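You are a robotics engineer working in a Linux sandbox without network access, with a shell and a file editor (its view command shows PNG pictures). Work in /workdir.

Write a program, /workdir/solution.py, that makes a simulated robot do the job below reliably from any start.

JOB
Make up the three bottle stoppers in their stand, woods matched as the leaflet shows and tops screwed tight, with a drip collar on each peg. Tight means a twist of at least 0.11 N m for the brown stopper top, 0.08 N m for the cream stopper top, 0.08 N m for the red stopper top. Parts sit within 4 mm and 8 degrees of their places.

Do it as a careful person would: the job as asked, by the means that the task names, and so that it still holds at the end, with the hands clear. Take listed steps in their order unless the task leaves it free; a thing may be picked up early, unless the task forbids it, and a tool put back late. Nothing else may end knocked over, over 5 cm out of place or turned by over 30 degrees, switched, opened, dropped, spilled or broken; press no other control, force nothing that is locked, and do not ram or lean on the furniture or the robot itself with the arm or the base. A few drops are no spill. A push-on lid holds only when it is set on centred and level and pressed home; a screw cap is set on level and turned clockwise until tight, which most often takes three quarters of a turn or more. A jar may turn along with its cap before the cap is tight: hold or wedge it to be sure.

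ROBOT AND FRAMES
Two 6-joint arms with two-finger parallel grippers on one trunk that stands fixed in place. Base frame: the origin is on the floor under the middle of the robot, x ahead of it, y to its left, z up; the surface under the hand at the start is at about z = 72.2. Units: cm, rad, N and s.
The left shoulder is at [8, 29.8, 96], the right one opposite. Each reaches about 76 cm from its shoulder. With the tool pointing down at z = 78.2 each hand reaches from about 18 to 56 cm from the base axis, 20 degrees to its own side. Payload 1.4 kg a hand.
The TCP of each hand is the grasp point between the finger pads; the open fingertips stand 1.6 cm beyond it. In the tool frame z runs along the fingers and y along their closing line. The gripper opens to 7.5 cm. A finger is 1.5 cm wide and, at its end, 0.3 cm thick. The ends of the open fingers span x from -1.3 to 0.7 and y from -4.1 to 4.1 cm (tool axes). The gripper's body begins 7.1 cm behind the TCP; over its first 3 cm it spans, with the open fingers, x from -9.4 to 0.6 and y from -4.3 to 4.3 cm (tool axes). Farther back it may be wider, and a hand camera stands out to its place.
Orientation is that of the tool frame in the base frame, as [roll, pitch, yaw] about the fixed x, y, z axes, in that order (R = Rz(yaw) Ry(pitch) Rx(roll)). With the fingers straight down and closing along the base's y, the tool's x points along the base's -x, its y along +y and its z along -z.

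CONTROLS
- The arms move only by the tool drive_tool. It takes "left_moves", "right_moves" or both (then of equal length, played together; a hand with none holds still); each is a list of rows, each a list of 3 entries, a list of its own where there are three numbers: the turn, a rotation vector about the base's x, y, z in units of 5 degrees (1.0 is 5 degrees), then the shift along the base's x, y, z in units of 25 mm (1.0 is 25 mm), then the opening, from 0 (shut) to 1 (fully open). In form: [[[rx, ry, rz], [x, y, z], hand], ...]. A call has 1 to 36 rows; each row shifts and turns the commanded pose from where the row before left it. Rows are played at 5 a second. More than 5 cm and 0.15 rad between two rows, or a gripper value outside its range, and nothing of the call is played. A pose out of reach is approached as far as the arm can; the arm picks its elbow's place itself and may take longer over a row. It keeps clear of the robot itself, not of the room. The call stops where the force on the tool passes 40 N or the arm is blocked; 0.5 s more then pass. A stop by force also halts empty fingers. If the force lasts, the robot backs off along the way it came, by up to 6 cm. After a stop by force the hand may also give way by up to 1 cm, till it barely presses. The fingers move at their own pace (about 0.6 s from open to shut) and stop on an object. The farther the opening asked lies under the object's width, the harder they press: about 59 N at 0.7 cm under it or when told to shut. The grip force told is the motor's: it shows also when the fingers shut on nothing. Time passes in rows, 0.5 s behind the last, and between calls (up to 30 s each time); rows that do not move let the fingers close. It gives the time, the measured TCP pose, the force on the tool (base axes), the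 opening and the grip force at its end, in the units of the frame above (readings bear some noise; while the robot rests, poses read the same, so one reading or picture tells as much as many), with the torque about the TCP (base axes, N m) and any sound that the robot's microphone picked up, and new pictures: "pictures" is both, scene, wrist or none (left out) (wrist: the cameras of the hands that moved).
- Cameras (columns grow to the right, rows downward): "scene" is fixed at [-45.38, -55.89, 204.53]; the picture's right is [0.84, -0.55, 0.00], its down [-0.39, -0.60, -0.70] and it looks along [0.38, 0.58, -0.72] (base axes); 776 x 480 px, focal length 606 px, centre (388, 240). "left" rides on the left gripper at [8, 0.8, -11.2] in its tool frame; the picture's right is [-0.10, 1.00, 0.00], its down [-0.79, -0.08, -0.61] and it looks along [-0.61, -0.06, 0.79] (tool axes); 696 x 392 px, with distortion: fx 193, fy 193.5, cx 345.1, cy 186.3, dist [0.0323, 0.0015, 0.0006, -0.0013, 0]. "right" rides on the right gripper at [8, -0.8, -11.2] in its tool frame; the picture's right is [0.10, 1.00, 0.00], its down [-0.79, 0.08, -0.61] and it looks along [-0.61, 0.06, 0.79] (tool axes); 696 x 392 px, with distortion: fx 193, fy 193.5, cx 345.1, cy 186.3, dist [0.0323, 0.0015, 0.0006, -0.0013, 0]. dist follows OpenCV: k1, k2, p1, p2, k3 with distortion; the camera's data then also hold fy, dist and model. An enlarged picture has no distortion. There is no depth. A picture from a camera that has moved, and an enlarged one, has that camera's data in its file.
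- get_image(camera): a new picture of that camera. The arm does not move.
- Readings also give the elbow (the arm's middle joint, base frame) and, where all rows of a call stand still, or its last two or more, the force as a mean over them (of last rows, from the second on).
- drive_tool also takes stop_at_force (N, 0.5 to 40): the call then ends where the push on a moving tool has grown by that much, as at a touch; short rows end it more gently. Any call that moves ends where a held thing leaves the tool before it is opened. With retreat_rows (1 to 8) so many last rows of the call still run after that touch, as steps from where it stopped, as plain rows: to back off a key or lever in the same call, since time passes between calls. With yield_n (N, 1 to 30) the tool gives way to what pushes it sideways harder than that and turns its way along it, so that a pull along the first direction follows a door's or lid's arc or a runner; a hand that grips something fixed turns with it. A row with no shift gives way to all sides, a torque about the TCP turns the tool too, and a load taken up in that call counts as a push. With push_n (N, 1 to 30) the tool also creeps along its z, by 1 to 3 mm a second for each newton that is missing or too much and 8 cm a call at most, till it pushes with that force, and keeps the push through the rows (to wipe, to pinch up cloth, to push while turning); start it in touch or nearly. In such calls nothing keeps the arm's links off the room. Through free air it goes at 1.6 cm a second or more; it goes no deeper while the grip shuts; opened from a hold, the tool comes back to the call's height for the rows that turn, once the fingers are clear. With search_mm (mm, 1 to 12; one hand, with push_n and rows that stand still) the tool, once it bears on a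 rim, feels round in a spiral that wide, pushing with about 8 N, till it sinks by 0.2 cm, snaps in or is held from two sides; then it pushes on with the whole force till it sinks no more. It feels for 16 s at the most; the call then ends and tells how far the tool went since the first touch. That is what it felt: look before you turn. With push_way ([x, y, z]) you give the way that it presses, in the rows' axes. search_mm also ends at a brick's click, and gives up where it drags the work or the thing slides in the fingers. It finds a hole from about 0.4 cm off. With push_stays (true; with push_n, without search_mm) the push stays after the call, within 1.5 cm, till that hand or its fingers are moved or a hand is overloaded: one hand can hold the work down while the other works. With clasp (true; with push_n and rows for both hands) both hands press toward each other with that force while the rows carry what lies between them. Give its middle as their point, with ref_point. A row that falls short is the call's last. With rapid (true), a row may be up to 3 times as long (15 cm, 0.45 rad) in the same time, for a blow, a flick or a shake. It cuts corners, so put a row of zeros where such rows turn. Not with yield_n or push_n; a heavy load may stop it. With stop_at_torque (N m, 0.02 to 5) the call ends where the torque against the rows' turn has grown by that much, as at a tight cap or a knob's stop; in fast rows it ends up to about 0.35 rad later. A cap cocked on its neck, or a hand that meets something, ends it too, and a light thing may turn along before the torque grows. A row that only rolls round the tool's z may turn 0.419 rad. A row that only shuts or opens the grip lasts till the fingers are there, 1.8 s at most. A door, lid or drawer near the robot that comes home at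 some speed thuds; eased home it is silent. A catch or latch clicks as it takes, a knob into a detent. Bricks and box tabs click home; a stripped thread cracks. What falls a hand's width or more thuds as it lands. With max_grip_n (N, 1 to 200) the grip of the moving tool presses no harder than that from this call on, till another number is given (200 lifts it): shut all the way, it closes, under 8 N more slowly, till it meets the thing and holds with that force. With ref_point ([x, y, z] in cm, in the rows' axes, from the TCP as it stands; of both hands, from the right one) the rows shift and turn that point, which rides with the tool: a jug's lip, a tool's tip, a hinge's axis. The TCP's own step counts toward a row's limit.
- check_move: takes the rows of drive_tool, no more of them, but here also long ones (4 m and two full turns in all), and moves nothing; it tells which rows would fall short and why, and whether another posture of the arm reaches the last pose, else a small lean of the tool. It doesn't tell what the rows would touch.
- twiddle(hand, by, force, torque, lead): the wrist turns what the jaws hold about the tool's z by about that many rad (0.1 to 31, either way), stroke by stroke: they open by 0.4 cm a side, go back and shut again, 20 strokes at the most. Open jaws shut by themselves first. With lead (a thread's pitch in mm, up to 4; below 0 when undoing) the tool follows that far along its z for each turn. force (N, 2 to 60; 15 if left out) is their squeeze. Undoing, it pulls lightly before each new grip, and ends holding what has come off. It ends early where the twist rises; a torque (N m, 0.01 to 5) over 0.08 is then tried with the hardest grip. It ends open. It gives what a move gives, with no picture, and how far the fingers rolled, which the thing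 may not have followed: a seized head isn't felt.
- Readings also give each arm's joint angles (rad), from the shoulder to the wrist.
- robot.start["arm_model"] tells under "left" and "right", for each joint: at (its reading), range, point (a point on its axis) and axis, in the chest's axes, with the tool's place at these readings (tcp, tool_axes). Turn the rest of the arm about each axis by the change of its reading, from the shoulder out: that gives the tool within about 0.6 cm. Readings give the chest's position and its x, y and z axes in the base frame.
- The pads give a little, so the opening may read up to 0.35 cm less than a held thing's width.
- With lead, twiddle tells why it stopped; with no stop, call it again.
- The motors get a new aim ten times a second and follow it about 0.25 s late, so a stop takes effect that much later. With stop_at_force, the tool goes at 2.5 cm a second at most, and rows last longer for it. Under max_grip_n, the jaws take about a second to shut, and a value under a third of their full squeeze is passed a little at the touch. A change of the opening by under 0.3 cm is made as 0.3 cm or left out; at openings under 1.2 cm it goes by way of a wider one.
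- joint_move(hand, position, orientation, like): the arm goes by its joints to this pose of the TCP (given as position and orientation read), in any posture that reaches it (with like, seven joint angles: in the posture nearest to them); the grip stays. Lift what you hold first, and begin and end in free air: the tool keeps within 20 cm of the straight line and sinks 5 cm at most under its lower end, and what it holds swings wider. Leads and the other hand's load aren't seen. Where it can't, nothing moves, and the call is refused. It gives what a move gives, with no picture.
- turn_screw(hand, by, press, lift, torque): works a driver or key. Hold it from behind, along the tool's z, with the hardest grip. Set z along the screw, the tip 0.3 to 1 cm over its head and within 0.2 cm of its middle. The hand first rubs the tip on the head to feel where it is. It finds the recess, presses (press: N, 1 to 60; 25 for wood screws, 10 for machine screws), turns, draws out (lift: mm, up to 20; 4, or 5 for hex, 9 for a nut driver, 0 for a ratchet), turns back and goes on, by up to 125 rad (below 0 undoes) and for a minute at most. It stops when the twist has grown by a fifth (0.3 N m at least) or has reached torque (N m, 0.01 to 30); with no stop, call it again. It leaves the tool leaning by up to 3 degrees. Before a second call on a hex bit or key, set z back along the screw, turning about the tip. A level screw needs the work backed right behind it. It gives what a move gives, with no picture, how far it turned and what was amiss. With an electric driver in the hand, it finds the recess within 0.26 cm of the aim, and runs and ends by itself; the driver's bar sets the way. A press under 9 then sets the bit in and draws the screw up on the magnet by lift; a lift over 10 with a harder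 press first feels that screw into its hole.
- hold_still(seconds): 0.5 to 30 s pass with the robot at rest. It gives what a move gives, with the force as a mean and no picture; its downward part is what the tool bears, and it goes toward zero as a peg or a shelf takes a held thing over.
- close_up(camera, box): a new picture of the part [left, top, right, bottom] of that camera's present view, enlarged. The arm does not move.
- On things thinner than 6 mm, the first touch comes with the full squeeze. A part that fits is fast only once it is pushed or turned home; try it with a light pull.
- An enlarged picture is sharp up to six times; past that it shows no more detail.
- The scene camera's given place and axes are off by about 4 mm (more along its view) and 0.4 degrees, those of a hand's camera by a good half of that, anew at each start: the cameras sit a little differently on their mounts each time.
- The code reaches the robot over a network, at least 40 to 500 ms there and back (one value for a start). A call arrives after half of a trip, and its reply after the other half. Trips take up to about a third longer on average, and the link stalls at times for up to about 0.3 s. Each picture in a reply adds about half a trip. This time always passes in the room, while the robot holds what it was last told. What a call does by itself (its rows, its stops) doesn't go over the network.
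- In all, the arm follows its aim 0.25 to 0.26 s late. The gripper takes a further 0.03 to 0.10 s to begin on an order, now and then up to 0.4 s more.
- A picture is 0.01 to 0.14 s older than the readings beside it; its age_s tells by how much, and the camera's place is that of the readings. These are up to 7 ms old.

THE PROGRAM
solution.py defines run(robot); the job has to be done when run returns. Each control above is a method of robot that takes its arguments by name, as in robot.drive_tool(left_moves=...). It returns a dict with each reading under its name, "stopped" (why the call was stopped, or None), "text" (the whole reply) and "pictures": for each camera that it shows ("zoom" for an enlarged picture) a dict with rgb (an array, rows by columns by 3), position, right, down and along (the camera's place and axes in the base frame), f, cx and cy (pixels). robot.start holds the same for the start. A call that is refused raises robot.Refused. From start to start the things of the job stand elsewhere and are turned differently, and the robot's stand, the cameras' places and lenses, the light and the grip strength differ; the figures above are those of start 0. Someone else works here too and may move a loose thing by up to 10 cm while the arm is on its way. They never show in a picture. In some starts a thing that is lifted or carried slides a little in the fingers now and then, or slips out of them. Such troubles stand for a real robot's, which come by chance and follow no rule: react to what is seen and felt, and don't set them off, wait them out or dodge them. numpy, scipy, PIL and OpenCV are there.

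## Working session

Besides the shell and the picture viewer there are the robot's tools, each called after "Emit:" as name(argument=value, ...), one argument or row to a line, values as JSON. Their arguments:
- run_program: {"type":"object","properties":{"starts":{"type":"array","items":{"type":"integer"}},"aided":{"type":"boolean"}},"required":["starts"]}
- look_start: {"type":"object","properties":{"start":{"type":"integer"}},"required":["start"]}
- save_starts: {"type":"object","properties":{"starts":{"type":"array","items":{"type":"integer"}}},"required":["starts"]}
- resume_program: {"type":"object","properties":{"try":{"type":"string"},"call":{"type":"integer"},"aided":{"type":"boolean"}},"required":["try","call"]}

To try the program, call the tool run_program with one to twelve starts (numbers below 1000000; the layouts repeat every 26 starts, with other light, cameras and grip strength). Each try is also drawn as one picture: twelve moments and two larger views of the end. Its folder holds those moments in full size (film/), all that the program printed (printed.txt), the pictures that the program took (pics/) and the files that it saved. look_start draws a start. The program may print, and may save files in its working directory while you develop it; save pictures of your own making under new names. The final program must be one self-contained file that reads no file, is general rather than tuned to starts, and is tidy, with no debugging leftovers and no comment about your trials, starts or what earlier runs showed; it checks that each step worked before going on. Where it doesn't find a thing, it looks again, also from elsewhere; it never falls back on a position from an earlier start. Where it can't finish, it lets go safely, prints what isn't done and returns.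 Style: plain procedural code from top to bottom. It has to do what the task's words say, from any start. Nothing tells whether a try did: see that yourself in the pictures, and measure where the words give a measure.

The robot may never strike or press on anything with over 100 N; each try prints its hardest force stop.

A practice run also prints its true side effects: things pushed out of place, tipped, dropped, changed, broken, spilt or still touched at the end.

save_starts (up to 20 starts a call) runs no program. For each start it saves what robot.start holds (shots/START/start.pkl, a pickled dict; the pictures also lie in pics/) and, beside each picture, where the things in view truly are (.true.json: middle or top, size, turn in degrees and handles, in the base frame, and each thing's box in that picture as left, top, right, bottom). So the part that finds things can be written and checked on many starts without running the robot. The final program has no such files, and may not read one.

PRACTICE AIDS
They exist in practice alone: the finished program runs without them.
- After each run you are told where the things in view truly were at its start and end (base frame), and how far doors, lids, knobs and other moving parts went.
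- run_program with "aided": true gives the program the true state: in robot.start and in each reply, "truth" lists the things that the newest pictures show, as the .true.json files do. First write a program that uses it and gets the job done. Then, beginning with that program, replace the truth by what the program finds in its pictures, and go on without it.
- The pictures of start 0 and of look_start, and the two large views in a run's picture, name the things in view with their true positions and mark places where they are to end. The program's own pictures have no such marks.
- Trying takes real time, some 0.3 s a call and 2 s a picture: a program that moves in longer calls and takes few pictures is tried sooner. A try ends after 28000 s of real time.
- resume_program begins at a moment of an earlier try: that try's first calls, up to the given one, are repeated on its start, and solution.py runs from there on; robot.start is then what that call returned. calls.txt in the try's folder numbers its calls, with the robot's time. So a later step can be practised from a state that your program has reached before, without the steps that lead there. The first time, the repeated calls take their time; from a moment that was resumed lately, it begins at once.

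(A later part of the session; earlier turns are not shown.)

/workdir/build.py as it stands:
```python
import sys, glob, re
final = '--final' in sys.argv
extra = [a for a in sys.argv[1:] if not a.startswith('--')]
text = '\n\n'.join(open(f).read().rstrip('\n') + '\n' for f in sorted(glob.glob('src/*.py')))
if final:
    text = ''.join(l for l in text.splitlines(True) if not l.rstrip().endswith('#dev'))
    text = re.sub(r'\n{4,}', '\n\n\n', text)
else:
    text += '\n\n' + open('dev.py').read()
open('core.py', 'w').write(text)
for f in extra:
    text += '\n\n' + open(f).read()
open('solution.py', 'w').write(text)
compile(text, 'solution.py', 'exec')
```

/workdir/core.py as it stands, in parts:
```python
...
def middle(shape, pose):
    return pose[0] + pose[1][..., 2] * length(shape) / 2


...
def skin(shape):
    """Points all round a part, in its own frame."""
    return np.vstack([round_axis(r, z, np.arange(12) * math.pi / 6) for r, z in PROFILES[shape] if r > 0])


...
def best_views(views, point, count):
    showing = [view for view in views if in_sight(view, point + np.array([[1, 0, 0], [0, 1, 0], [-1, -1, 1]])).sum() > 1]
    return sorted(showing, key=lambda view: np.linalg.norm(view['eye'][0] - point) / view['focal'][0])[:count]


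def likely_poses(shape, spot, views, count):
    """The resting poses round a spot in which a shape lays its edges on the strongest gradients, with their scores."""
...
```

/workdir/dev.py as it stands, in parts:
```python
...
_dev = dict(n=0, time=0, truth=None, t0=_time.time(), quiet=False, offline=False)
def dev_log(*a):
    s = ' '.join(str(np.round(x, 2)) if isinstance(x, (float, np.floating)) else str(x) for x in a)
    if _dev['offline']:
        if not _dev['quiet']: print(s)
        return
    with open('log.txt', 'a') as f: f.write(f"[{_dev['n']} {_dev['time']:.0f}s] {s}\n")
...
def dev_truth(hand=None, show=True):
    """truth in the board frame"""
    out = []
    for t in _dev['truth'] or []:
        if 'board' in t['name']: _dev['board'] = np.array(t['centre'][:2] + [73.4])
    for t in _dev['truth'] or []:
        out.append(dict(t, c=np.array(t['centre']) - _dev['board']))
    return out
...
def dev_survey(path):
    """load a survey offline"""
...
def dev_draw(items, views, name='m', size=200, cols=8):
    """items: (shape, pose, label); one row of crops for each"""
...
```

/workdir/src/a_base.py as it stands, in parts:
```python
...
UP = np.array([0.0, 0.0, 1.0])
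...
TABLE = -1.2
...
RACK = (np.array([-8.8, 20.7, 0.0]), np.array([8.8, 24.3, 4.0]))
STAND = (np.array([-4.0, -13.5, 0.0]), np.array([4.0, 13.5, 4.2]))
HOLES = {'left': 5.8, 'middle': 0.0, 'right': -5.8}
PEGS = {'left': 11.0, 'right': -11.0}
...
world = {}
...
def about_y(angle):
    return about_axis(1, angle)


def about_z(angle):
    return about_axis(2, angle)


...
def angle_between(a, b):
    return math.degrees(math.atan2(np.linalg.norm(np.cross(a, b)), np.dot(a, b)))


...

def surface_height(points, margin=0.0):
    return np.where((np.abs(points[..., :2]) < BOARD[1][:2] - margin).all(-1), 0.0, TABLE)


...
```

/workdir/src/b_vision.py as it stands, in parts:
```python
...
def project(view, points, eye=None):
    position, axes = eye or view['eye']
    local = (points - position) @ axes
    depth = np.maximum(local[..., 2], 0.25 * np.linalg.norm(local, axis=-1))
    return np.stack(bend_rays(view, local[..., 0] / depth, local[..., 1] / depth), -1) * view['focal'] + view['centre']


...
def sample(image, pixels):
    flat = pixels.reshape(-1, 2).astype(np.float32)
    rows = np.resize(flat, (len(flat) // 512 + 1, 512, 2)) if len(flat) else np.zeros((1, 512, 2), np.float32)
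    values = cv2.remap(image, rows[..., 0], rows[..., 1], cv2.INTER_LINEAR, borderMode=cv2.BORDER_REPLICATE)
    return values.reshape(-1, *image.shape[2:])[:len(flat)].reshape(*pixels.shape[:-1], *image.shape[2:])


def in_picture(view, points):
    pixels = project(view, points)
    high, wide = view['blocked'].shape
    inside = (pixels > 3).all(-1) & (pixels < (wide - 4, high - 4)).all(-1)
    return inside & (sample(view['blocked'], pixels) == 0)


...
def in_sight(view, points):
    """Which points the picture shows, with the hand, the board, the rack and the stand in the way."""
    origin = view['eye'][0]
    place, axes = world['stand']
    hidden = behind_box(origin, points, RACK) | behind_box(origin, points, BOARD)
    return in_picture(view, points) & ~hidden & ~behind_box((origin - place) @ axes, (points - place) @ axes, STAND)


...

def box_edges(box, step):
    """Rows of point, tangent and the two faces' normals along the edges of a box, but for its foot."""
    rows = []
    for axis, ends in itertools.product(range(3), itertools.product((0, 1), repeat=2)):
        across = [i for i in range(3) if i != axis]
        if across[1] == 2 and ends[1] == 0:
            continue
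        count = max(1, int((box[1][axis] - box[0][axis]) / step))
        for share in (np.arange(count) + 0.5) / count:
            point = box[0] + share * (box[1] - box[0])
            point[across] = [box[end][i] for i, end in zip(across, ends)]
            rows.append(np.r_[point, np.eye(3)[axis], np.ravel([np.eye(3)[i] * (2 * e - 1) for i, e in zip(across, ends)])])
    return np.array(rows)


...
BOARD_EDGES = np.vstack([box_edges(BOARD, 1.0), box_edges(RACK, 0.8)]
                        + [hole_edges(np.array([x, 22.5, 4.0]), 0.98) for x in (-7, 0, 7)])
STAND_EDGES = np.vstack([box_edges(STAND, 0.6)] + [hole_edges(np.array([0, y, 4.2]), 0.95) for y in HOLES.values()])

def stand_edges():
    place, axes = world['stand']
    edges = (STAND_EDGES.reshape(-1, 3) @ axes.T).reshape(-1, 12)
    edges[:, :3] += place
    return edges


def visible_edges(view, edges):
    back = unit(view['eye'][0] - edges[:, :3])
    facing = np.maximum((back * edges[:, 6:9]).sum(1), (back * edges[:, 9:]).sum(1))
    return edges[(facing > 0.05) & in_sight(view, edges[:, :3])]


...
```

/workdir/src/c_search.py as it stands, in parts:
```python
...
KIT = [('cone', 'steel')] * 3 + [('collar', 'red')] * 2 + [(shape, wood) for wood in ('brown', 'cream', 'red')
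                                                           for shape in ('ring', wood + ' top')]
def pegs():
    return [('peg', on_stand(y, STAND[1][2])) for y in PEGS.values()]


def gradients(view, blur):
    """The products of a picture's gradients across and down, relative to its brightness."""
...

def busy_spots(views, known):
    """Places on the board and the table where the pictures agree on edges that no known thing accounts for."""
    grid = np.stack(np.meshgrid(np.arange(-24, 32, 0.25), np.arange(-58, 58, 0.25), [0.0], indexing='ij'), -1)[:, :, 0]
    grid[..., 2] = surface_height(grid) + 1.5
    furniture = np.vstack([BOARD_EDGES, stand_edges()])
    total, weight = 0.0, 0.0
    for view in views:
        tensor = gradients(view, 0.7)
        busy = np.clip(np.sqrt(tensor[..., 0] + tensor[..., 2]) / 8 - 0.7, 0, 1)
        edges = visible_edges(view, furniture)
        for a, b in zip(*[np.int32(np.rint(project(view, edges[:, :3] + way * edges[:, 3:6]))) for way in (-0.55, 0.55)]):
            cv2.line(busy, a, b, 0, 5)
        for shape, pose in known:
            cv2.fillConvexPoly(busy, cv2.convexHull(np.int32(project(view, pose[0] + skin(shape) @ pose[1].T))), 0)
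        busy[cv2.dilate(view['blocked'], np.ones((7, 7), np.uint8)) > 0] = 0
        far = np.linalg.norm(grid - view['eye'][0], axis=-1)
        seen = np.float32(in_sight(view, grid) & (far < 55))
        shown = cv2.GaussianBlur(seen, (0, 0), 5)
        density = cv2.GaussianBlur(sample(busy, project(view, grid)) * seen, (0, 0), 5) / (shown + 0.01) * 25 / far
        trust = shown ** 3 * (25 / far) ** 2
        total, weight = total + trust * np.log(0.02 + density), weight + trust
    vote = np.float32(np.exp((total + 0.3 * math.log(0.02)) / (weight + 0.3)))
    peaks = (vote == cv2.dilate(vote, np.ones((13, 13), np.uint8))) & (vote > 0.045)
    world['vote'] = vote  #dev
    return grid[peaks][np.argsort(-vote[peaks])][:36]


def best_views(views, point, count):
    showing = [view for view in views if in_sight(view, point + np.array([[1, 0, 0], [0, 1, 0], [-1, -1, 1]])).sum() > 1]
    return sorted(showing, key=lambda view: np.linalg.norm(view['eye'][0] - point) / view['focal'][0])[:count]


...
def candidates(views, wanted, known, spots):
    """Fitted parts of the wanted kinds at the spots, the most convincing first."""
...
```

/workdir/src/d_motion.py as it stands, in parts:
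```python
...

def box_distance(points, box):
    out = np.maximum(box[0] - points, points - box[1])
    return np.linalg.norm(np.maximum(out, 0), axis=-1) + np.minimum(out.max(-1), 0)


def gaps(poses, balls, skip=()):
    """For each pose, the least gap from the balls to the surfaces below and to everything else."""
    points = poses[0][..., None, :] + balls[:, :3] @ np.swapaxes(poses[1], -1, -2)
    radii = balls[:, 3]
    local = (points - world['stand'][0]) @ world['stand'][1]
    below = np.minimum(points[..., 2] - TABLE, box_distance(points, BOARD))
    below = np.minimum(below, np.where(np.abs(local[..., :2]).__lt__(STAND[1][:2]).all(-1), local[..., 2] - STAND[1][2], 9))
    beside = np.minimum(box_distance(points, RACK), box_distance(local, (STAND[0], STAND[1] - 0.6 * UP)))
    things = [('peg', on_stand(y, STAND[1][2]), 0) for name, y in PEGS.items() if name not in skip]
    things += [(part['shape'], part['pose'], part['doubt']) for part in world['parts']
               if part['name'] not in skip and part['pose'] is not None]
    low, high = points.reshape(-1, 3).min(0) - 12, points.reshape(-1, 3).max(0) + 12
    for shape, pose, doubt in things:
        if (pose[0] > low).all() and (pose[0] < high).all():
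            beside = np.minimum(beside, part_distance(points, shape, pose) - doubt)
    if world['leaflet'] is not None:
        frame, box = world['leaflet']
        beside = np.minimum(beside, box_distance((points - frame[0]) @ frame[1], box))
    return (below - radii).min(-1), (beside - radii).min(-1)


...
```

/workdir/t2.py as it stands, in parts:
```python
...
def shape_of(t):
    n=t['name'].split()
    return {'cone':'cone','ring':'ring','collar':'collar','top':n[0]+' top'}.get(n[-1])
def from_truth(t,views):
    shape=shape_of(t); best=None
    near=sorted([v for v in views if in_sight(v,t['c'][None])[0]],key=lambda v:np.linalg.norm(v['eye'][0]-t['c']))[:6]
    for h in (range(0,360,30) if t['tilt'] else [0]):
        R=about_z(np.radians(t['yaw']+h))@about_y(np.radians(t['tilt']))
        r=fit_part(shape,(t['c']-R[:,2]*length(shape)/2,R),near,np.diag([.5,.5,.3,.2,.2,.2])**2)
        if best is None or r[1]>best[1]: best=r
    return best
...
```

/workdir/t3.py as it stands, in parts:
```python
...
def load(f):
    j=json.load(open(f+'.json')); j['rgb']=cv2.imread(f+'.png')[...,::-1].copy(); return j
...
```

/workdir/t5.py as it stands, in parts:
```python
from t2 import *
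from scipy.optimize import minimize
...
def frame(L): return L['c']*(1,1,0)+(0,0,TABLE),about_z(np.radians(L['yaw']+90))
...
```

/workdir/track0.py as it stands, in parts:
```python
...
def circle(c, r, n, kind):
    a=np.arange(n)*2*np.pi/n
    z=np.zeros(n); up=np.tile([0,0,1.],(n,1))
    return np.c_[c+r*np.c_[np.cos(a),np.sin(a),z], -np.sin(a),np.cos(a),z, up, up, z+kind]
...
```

```bash
cd /workdir; python - <<'E'
s=open('src/a_base.py').read()
s=s.replace("HOLES = {","LEAFLET = (np.array([-0.2, -21.3, -0.6]), np.array([14.0, 21.3, 30.2]))\nLEAFLET_LEAN = math.radians(29.4)\nHOLES = {")
open('src/a_base.py','w').write(s)

s=open('src/b_vision.py').read()
s=s.replace('''    """Rows of point, tangent and the two faces' normals along the edges of a box, but for its foot."""''','''    """Rows of point, tangent and the two faces' normals along the edges of a box."""''')
s=s.replace("def box_edges(box, step):","def box_edges(box, step, with_foot=False):").replace("if across[1] == 2 and ends[1] == 0:","if across[1] == 2 and ends[1] == 0 and not with_foot:")
s=s.replace('''def stand_edges():
    place, axes = world['stand']
    edges = (STAND_EDGES.reshape(-1, 3) @ axes.T).reshape(-1, 12)
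    edges[:, :3] += place
    return edges
''','''def placed_edges(edges, pose):
    edges = (edges.reshape(-1, 3) @ pose[1].T).reshape(-1, 12)
    edges[:, :3] += pose[0]
    return edges


def stand_edges():
    return placed_edges(STAND_EDGES, world['stand'])
''')
open('src/b_vision.py','w').write(s)

s=open('src/d_motion.py').read()
s=s.replace('''        frame, box = world['leaflet']
        beside = np.minimum(beside, box_distance((points - frame[0]) @ frame[1], box))''','''        beside = np.minimum(beside, box_distance((points - world['leaflet'][0]) @ world['leaflet'][1], LEAFLET))''')
s=s.replace("np.where(np.abs(local[..., :2]).__lt__(STAND[1][:2]).all(-1),","np.where((np.abs(local[..., :2]) < STAND[1][:2]).all(-1),")
a=s.index("def box_distance"); b=s.index("def gaps")
box=s[a:b]; s=s[:a]+s[b:]
open('src/d_motion.py','w').write(s)
s=open('src/a_base.py').read()
s=s.replace("def surface_height",box+"def surface_height")
open('src/a_base.py','w').write(s)

s=open('src/c_search.py').read()
a=s.index("def busy_spots"); b=s.index("def best_views")
s=s[:a]+'''def search_on_table(score, centre, spread):
    """The x, y and turn within the spread round a centre that get the best score."""
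    draws = np.random.default_rng(0).uniform(-1, 1, (9000, 3))
    trials = centre + draws * spread
    for count, shrink in ((12, 0.1), (6, 0.03), (3, 0.01)):
        best = trials[np.argsort(-score(trials))[:count]]
        trials = (best[:, None] + draws[:150] * spread * shrink).reshape(-1, 3)
    scores = score(trials)
    return trials[scores.argmax()], scores.max()


def find_leaflet(views):
    """Finds the leaflet's easel as the white sheet behind the board."""
    rim = [(way, z) for way in (-1, 1) for z in np.arange(1, 20, 2.0) / 15 - 1] + [(y, -1) for y in np.arange(-0.95, 1, 0.1)]
    inner, outer = [np.array([(0, y * (21.06 + out), 15 + z * (15 + out)) for y, z in rim]) for out in (-0.5, 0.5)]
    views = [view for view in views if in_picture(view, np.array([[27, y, 1.0] for y in range(-20, 21, 5)])).sum() > 2]

    def frames(trials):
        return trials * (1, 1, 0) + (TABLE + 0.63) * UP, about_z(trials[..., 2]) @ about_y(LEAFLET_LEAN)

    def score(trials):
        places, axes = frames(trials)
        total = np.zeros(len(trials))
        for view in views:
            pixels = [project(view, places[:, None] + points @ np.swapaxes(axes, 1, 2)) for points in (inner, outer)]
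            white, beside = [sample(view['smooth'], p)[..., 2] for p in pixels]
            free = in_frame(view, pixels[0]) & in_frame(view, pixels[1])
            total += (np.clip((white - beside) / (white + beside + 40), -0.15, 0.15) * free).sum(1)
        return total

    best, merit = search_on_table(score, np.array([26.0, 0, 0]), np.array([9, 22, 0.45]))
    dev_log('leaflet', best, merit, len(views))  #dev
    if merit > 3:
        world['leaflet'] = frames(best)


def busy_spots(views, known, everywhere):
    """Places on the board and the table where the pictures agree on edges that no known thing accounts for."""
    grid = np.stack(np.meshgrid(np.arange(-18.5, 32, 0.25), np.arange(-54, 58, 0.25), [0.0], indexing='ij'), -1)[:, :, 0]
    grid[..., 2] = surface_height(grid)
    furniture = np.vstack([BOARD_EDGES, stand_edges(), box_edges(RACK, 1.0, True),
                           placed_edges(box_edges(STAND, 1.0, True), world['stand'])])
    total, weight = np.zeros((2, 2) + grid.shape[:2])
    for view in views:
        tensor = gradients(view, 0.7)
        busy = np.clip(np.sqrt(tensor[..., 0] + tensor[..., 2]) / 8 - 0.6, 0, 1)
        edges = visible_edges(view, furniture)
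        for a, b in zip(*[np.int32(np.rint(project(view, edges[:, :3] + way * edges[:, 3:6]))) for way in (-0.55, 0.55)]):
            cv2.line(busy, a, b, 0, 5)
        for shape, pose in known:
            hull = cv2.convexHull(np.int32(np.rint(project(view, pose[0] + skin(shape) @ pose[1].T))))
            cv2.polylines(cv2.fillConvexPoly(busy, hull, 0), [hull], True, 0, 5)
        busy[cv2.dilate(view['blocked'], np.ones((7, 7), np.uint8)) > 0] = 0
        for level, points in enumerate((grid + 1.4 * UP, grid + 5.5 * UP)):
            far = np.linalg.norm(points - view['eye'][0], axis=-1)
            seen = np.float32(in_sight(view, points) & (far < 55))
            shown = cv2.GaussianBlur(seen, (0, 0), 5)
            density = cv2.GaussianBlur(sample(busy, project(view, points)) * seen, (0, 0), 5) / (shown + 0.01) * 25 / far
            trust = shown ** 3 * (25 / far) ** 2
            total[level] += trust * np.log(1 + density / 0.02)
            weight[level] += trust
    vote = np.float32((total / (weight + 0.3)).max(0))
    if world['leaflet'] is not None:
        vote[box_distance((grid + UP - world['leaflet'][0]) @ world['leaflet'][1], LEAFLET) < 0.5] = 0
    world['vote'] = vote  #dev
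    if everywhere:
        grid, vote = grid[::10, ::10], cv2.dilate(vote, np.ones((9, 9), np.uint8))[::10, ::10]
        return grid[vote > 0.6][np.argsort(-vote[vote > 0.6])][:70] + 1.4 * UP
    peaks = (vote == cv2.dilate(vote, np.ones((13, 13), np.uint8))) & (vote > 1.2)
    return grid[peaks][np.argsort(-vote[peaks])][:20] + 1.4 * UP


'''+s[b:]
open('src/c_search.py','w').write(s)
s=open('src/b_vision.py').read()
s=s.replace('''def in_picture(view, points):
    pixels = project(view, points)
    high, wide = view['blocked'].shape
    inside = (pixels > 3).all(-1) & (pixels < (wide - 4, high - 4)).all(-1)
    return inside & (sample(view['blocked'], pixels) == 0)
''','''def in_frame(view, pixels):
    high, wide = view['blocked'].shape
    inside = (pixels > 3).all(-1) & (pixels < (wide - 4, high - 4)).all(-1)
    return inside & (sample(view['blocked'], pixels) == 0)


def in_picture(view, points):
    return in_frame(view, project(view, points))
''')
open('src/b_vision.py','w').write(s)
E
python build.py; cat > t6.py <<'E'
from t2 import *
import time
from multiprocessing import Pool
def one(f):
    _dev['quiet']=True
    views=dev_survey(f); t0=time.time()
    find_leaflet(views); t1=time.time()
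    L=[t for t in dev_truth() if 'leaflet' in t['name']]
    s=f[9:-11]
    if world['leaflet'] is not None and L:
        yaw=np.radians(L[0]['yaw']+90); s+=f" leaf {(world['leaflet'][0]-L[0]['c']+9.6*about_z(yaw)[:,0])[:2]} {np.degrees(np.arctan2(world['leaflet'][1][1,0],world['leaflet'][1][0,0])-yaw):.1f}"
    else: s+=f' leaf {world["leaflet"] is not None}'
    spots=busy_spots(views,pegs(),False); t2=time.time()
    C=candidates(views,KIT,pegs(),spots); t3=time.time()
    T=[(shape_of(t),{'steel':'steel','wide':'red'}.get(t['name'].split()[0],t['name'].split()[0]),from_truth(t,views)) for t in dev_truth() if shape_of(t)]
    for c in C:
        c['true']=None; c['at']=None
        for i,(sh,wood,(p,_,_)) in enumerate(T):
            d=np.linalg.norm(middle(sh,p)-middle(c['shape'],c['pose'])); a=angle_between(p[1][:,2],c['pose'][1][:,2])
            if sh in('ring','collar'): a=min(a,180-a)
            if d<2.5: c['at']=i
            if sh==c['shape'] and wood==c['wood'] and d<0.4 and a<10: c['true']=i
    return f,s+f' n{len(spots)} {t1-t0:.0f} {t2-t1:.0f} {t3-t2:.0f}s',C,T
if __name__=='__main__':
    from core import _dev
    R=Pool(2).map(one,[f for f in sorted(glob.glob('runs/0[01][867]_*/survey.pkl')) if '007' not in f])
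    pickle.dump(R,open('cands.pkl','wb'))
    for f,s,C,T in R:
        print(s)
        o=''
        for i,(sh,wood,fit) in enumerate(T):
            g=[c for c in C if c['true']==i]; w=[c for c in C if c['at']==i and c['true'] is None and c['shape']!='ring']
            o+=f" {wood[0]}{sh.split()[-1][:3]} {100*g[0]['share'] if g else -1:.0f}/{100*max([c['share'] for c in w],default=0):.0f}"
        print('   ',o,'| false',round(100*max([c['share'] for c in C if c['at'] is None],default=0)))
E
sed -i 's/^from t2 import \*/from t2 import *\nfrom core import _dev/' t6.py; export OMP_NUM_THREADS=1; time python t6.py
```

```text
start0 leaf [0.28 0.04] -0.6 n20 2 2 20s
     scon 53/34 crin 68/41 scon 52/32 rrin 63/35 scon 53/30 brin 66/50 rcol 66/44 rcol 69/48 btop 62/52 ctop -1/47 rtop 69/61 | false 49
start1 leaf [0.25 0.06] 0.6 n20 1 2 21s
     scon 51/0 crin 71/46 scon 56/0 rrin 60/34 scon 54/0 brin 63/52 rcol 67/48 rcol 69/48 btop 63/58 ctop 66/48 rtop 67/64 | false 59
start2 leaf [0.2  0.12] -0.2 n20 1 2 22s
     scon 55/0 crin 69/62 scon 59/0 rrin 67/50 scon 61/36 brin 68/59 rcol 62/44 rcol 63/56 btop 63/45 ctop 63/43 rtop 58/59 | false 45
start3 leaf [0.16 0.12] -0.2 n20 2 2 22s
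     scon -1/49 crin 71/39 scon -1/46 rrin 70/54 scon 59/30 brin 67/44 rcol 69/46 rcol 67/66 btop 71/47 ctop 59/50 rtop 70/62 | false 60
start10 leaf [ 0.23 -0.13] 0.2 n20 2 2 22s
     scon 64/28 crin 68/44 scon 57/51 rrin 70/48 scon 60/0 brin 71/76 rcol 61/56 rcol 60/43 btop 60/54 ctop 64/49 rtop 62/60 | false 42
start12 leaf [0.19 0.12] -0.2 n20 1 2 22s
     scon 57/23 crin 69/49 scon 60/31 rrin 70/53 scon 53/0 brin 69/48 rcol 56/52 rcol 60/58 btop 65/58 ctop 64/46 rtop 54/56 | false 40
start14 leaf [0.17 0.17] -1.1 n20 1 2 20s
     scon 54/0 crin 66/65 scon 47/0 rrin 67/43 scon 50/30 brin 59/48 rcol 65/45 rcol 62/39 btop 62/52 ctop 69/50 rtop 62/65 | false 49
start15 leaf [ 0.31 -0.12] 0.3 n20 1 2 20s
     scon 58/27 crin 68/49 scon 44/36 rrin 57/36 scon 58/30 brin 51/0 rcol 65/44 rcol 59/49 btop 58/39 ctop 73/56 rtop 41/35 | false 36
start17 leaf [ 0.24 -0.16] 0.2 n20 2 2 22s
     scon -1/37 crin -1/42 scon 40/0 rrin 64/53 scon -1/46 brin 65/46 rcol 62/37 rcol 63/42 btop 60/44 ctop 75/49 rtop 64/57 | false 46
start18 leaf [0.18 0.01] -0.1 n20 1 2 21s
     scon 58/0 crin 68/35 scon 53/37 rrin 75/48 scon -1/45 brin 69/61 rcol 62/47 rcol 57/37 btop 57/53 ctop 55/51 rtop 63/60 | false 46
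start19 leaf [0.21 0.32] -0.5 n20 2 2 23s
     scon 54/27 crin 72/36 scon 48/0 rrin 79/56 scon 57/36 brin 58/42 rcol 63/43 rcol 55/48 btop -1/70 ctop 55/43 rtop 69/66 | false 45
start20 leaf [-0.14  0.  ] -0.2 n20 2 2 23s
     scon 52/0 crin 73/43 scon 54/31 rrin 75/56 scon 58/27 brin 72/50 rcol 65/53 rcol 71/47 btop 63/60 ctop -1/58 rtop 68/60 | false 49
start22 leaf [ 0.17 -0.28] 0.4 n20 1 2 19s
     scon 51/0 crin 73/57 scon 55/35 rrin 66/44 scon 53/0 brin 68/48 rcol 59/36 rcol 66/41 btop 64/60 ctop 53/46 rtop 64/62 | false 51
start23 leaf [ 0.12 -0.07] 0.2 n20 1 2 23s
     scon 54/0 crin 58/23 scon 57/0 rrin 73/74 scon 58/34 brin 69/52 rcol 68/48 rcol 48/48 btop 67/53 ctop 50/40 rtop 50/46 | false 53
start24 leaf [ 0.15 -0.23] 0.7 n20 2 2 23s
     scon 55/0 crin 78/44 scon 56/30 rrin 71/40 scon 52/38 brin 70/48 rcol 61/55 rcol 70/44 btop -1/45 ctop 57/55 rtop 71/65 | false 50
start25 leaf [ 0.25 -0.07] 0.6 n20 1 2 19s
     scon 56/0 crin -1/0 scon 49/0 rrin 62/35 scon 50/63 brin 60/48 rcol 61/56 rcol 54/42 btop 62/54 ctop -1/56 rtop 66/60 | false 68
start13 leaf [0.21 0.01] 0.3 n20 2 2 24s
     scon 44/0 crin 71/56 scon -1/0 rrin 69/64 scon 50/0 brin 58/42 rcol 72/44 rcol 57/49 btop 60/43 ctop 69/52 rtop 61/58 | false 41
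start16 leaf [0.09 0.07] 0.1 n20 1 2 22s
     scon 57/24 crin 66/35 scon 58/0 rrin 64/41 scon 51/24 brin 59/32 rcol 66/44 rcol 48/46 btop 56/41 ctop 69/50 rtop 64/59 | false 49
start5 leaf [ 0.25 -0.01] 0.2 n20 2 2 21s
     scon 60/33 crin 71/51 scon 59/34 rrin 71/37 scon 61/39 brin 70/47 rcol 62/39 rcol 69/43 btop 75/56 ctop 69/50 rtop 69/60 | false 52
start7 leaf [0.27 0.03] 0.2 n20 1 2 18s
     scon 49/0 crin 67/41 scon -1/0 rrin 66/53 scon 50/0 brin 58/36 rcol 68/43 rcol 67/46 btop 67/62 ctop -1/56 rtop 66/55 | false 45
real	4m45.047s
user	8m11.639s
sys	0m13.891s
```

```bash
cd /workdir; cat > t7.py <<'E'
from t2 import *
R=pickle.load(open('cands.pkl','rb')); rows=[]
for f,s,C,T in R:
    views=None
    for i,(sh,wood,fit) in enumerate(T):
        if any(c['true']==i for c in C): continue
        views=views or dev_survey(f)
        w=[c for c in C if c['at']==i and c['shape']==sh]
        near=best_views(views,middle(sh,fit[0]),5)
        g=likely_poses(sh,middle(sh,fit[0]),near,3)
        print(f[9:-11],sh,middle(sh,fit[0]),'true share %.2f'%fit[1],len(near),[(round(c['score']),round(c['share'],2),round(angle_between(c['pose'][1][:,2],fit[0][1][:,2])),round(np.linalg.norm(middle(sh,c['pose'])-middle(sh,fit[0])),1)) for c in w[::3 if sh=='ring' else 1]],'|',[(round(s),round(angle_between(p[1][:,2],fit[0][1][:,2]))) for s,p in g])
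        dev_draw([(sh,fit[0],f[9:-11]+sh)],near,name='tmp',size=160,cols=5); rows.append(cv2.imread('v/tmp.png'))
rows+=[rows[0]*0]*(len(rows)%2)
cv2.imwrite('v/m.png',np.hstack([np.vstack(rows[:len(rows)//2]),np.vstack(rows[len(rows)//2:])]))
cols={}
for f,s,C,T in R:
    for i,(sh,wood,fit) in enumerate(T):
        g=[c for c in C if c['true']==i and c['colour'] is not None]
        if g: cols.setdefault((wood,sh),[]).append(g[0]['colour'])
for k,v in sorted(cols.items()): print(k,np.mean(v,0),np.std(v,0),np.min(v,0),np.max(v,0))
E
python t7.py | sed 's/np.float64//g'
```

```text
start0 cream top [ 13.53 -17.59   2.06] true share 0.53 5 [(27, (0.47), 106, (0.6)), (34, (0.45), 151, (0.6)), (16, (0.3), 133, (0.8))] | [(38, 150), (31, 113), (16, 136)]
start3 cone [19.97 19.66 -0.15] true share 0.51 5 [(35, (0.49), 14, (0.2)), (19, (0.46), 3, (0.9)), (61, (0.46), 167, (0.6)), (31, (0.4), 176, (1.1))] | [(57, 153), (33, 15), (5, 108)]
start3 cone [11.01 23.16  3.94] true share 0.57 5 [] | [(29, 1), (16, 76), (16, 63)]
start17 cone [ 7.58 27.24  4.06] true share 0.48 5 [] | [(15, 1), (-4, 64), (-5, 76)]
start17 ring [16.66 18.94  0.31] true share 0.45 5 [(9, (0.45), 2, (1.2))] | [(7, 16), (0, 65), (-3, 85)]
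start17 cone [19.96 27.94  0.04] true share 0.46 5 [(36, (0.46), 165, (0.6)), (22, (0.37), 19, (1.4))] | [(38, 152), (26, 16), (-4, 38)]
start18 cone [15.15 34.8   1.19] true share 0.46 5 [(36, (0.45), 12, (1.0)), (19, (0.37), 83, (1.3))] | [(32, 47), (27, 94), (16, 7)]
start19 brown top [  5.7  -25.46   1.6 ] true share 0.73 5 [(46, (0.7), 11, (0.1)), (38, (0.41), 151, (0.4)), (33, (0.4), 132, (0.5))] | [(48, 10), (34, 163), (32, 125)]
start20 cream top [21.17 -6.7   0.43] true share 0.69 5 [(23, (0.5), 141, (0.6)), (45, (0.42), 11, (0.3)), (38, (0.37), 49, (1.4))] | [(43, 9), (36, 53), (27, 137)]
start24 brown top [ -6.89 -48.43   0.6 ] true share 0.60 5 [(37, (0.44), 22, (0.2)), (48, (0.39), 28, (0.8)), (20, (0.37), 77, (0.6))] | [(46, 9), (32, 48), (20, 74)]
start25 ring [16.88 21.78  0.12] true share 0.51 5 [] | [(1, 19), (-5, 46), (-8, 72)]
start25 cream top [ 19.39 -11.45   0.49] true share 0.59 5 [(35, (0.56), 16, (0.5)), (23, (0.45), 159, (0.3)), (26, (0.37), 24, (0.4))] | [(36, 16), (24, 31), (22, 158)]
start13 cone [15.69 35.34  4.09] true share 0.52 4 [] | [(28, 1), (14, 76), (7, 91)]
start7 cone [13.57 34.88  3.92] true share 0.52 4 [] | [(26, 2), (18, 66), (9, 91)]
start7 cream top [-14.6 -20.8   1.7] true share 0.60 5 [(36, (0.56), 11, (0.1)), (44, (0.48), 154, (0.5)), (29, (0.38), 166, (0.5))] | [(38, 159), (35, 5), (28, 151)]
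('brown', 'brown top') [ 0.32  0.24 -0.65] [0.02 0.02 0.1 ] [ 0.29  0.19 -0.84] [ 0.35  0.28 -0.46]
('brown', 'ring') [ 0.28  0.16 -0.49] [0.03 0.05 0.04] [ 0.2   0.08 -0.6 ] [ 0.33  0.25 -0.45]
('cream', 'cream top') [0.06 0.12 0.31] [0.01 0.01 0.08] [0.04 0.1  0.16] [0.08 0.14 0.46]
('cream', 'ring') [0.05 0.1  0.43] [0.01 0.01 0.06] [0.03 0.09 0.28] [0.06 0.11 0.54]
('red', 'collar') [ 0.68  0.17 -0.45] [0.09 0.07 0.14] [ 0.52  0.05 -0.83] [ 0.89  0.32 -0.17]
('red', 'red top') [ 0.69  0.16 -0.49] [0.1  0.09 0.09] [ 0.54  0.05 -0.67] [ 0.82  0.32 -0.34]
('red', 'ring') [ 0.73  0.2  -0.41] [0.09 0.07 0.06] [ 0.51  0.04 -0.5 ] [ 0.82  0.27 -0.25]
('steel', 'cone') [ 0.03 -0.   -0.23] [0.04 0.04 0.34] [-0.02 -0.06 -0.79] [0.16 0.1  0.63]
```

View /workdir/v/m.png

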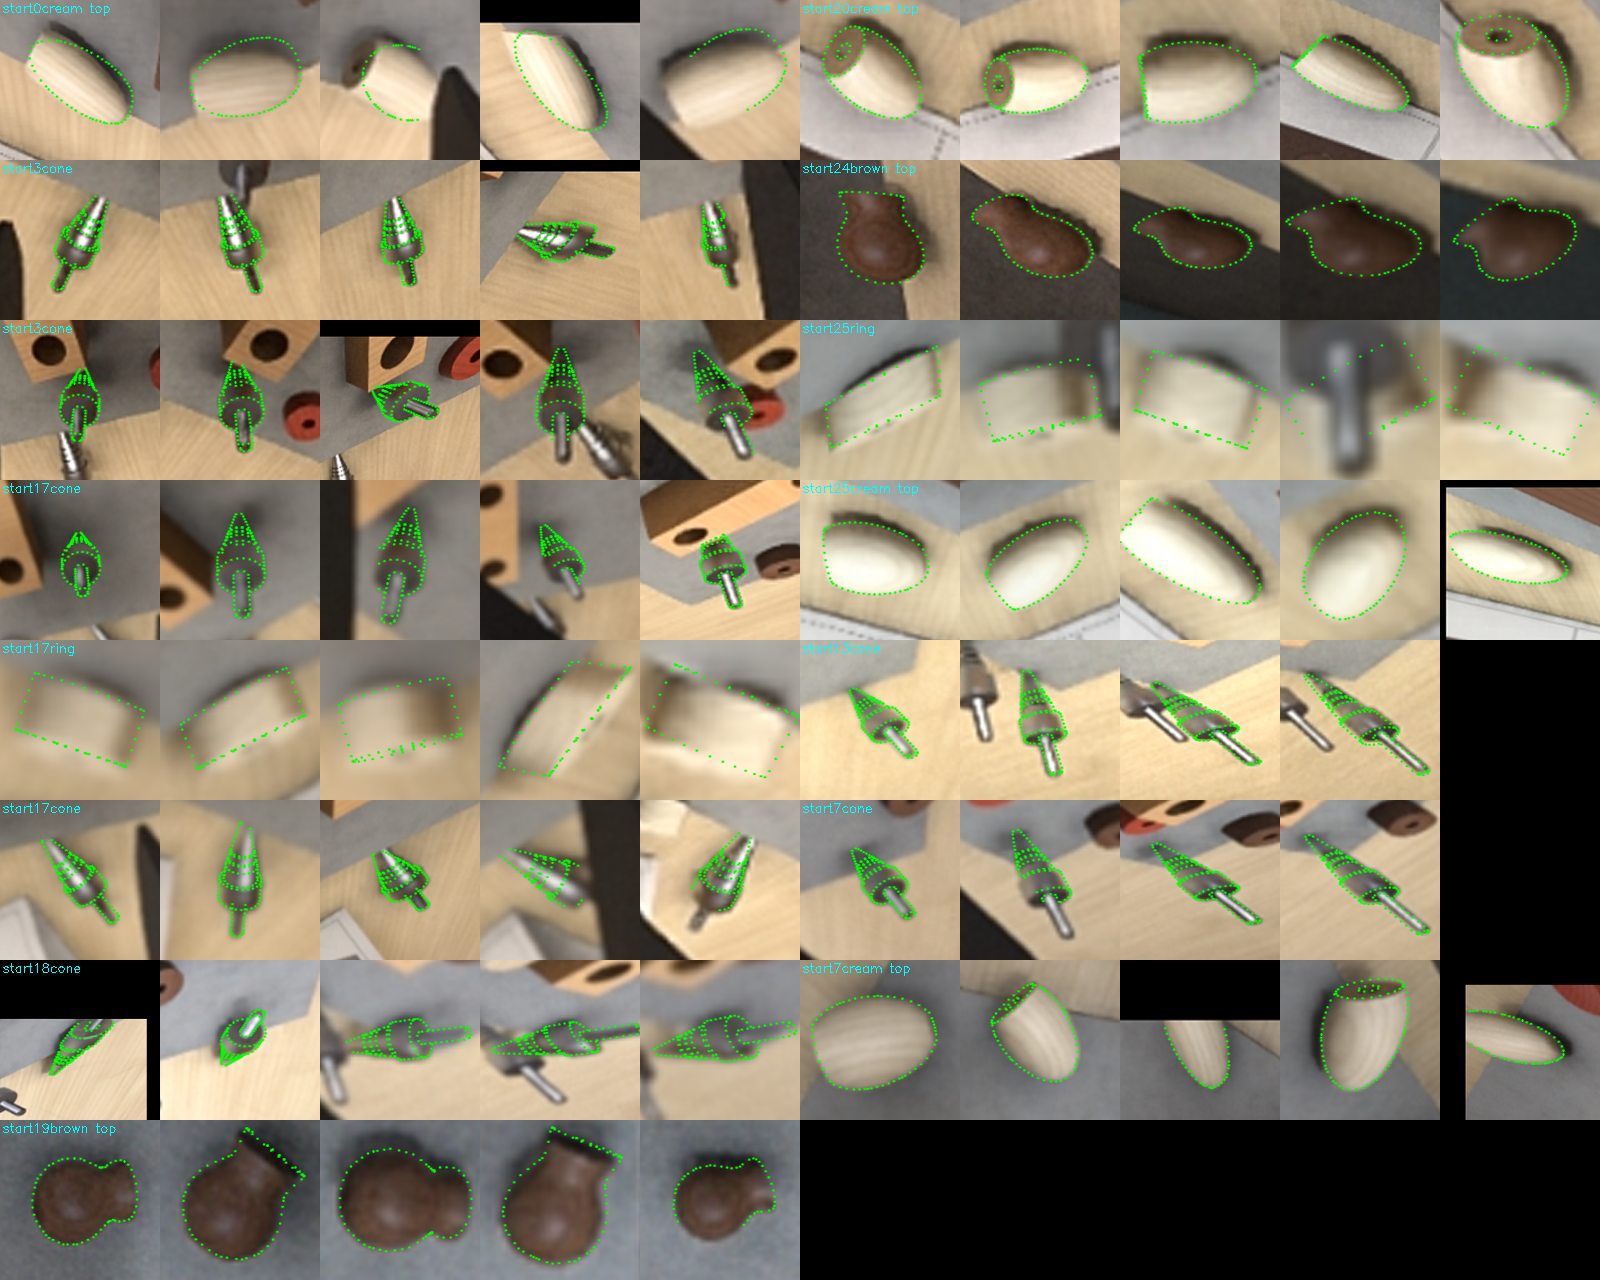

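```bash
cd /workdir; cat > t4.py <<'E'
from t2 import *
from core import _dev
import time
from multiprocessing import Pool
def one(f):
    _dev['quiet']=True
    views=dev_survey(f); find_leaflet(views)
    spots=busy_spots(views,pegs(),False)
    vote=world['vote']; s=f+' %d'%(len(spots))
    im=cv2.cvtColor(np.uint8(np.clip(vote*80,0,255)),cv2.COLOR_GRAY2BGR)
    for t in dev_truth():
        if not shape_of(t): continue
        d=np.linalg.norm((spots-t['c'])[:,:2],axis=1); i=d.argmin(); p=spots[i]
        if d[i]>2 or i>13: s+=' %s:%d/%.1f/%.1f'%(shape_of(t)[:2],i,d[i],vote[int((t['c'][0]+18.5)*4),int((t['c'][1]+54)*4)])
        cv2.circle(im,(int((t['c'][1]+54)*4),int((t['c'][0]+18.5)*4)),9,(0,255,0))
    for p in spots: cv2.circle(im,(int((p[1]+54)*4),int((p[0]+18.5)*4)),1,(0,0,255),-1)
    print(s[9:].replace('/survey.pkl','')); return im
ims=Pool(2).map(one,[f for f in sorted(glob.glob('runs/0[01][867]_*/survey.pkl')) if '007' not in f])
cv2.imwrite('v/m.png',np.vstack([np.hstack(ims[i:i+4]) for i in range(0,20,4)]))
E
export OMP_NUM_THREADS=1; python t4.py
```

```text
start0 20 co:18/0.7/1.9
start1 20 co:10/2.1/2.0
start2 20 cr:5/2.4/2.5
start14 20
start15 20 ri:15/0.5/2.0 co:10/2.1/1.8
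start17 20 ri:16/0.8/1.9
start22 20 re:10/2.0/2.2
start23 20
start24 20 br:15/2.2/1.7
start5 20 co:16/0.3/2.0 re:11/2.4/2.0
start7 20 co:10/5.9/1.5
start3 20 co:5/2.1/2.3 co:14/1.9/2.0
start10 20
start12 20 re:12/3.5/1.9
start18 20 co:19/2.6/1.2
start19 20 co:14/0.5/2.2
start20 20 ri:13/2.1/1.8
start25 20 ri:10/6.2/1.6
start13 20 co:19/5.8/1.3
start16 20
```

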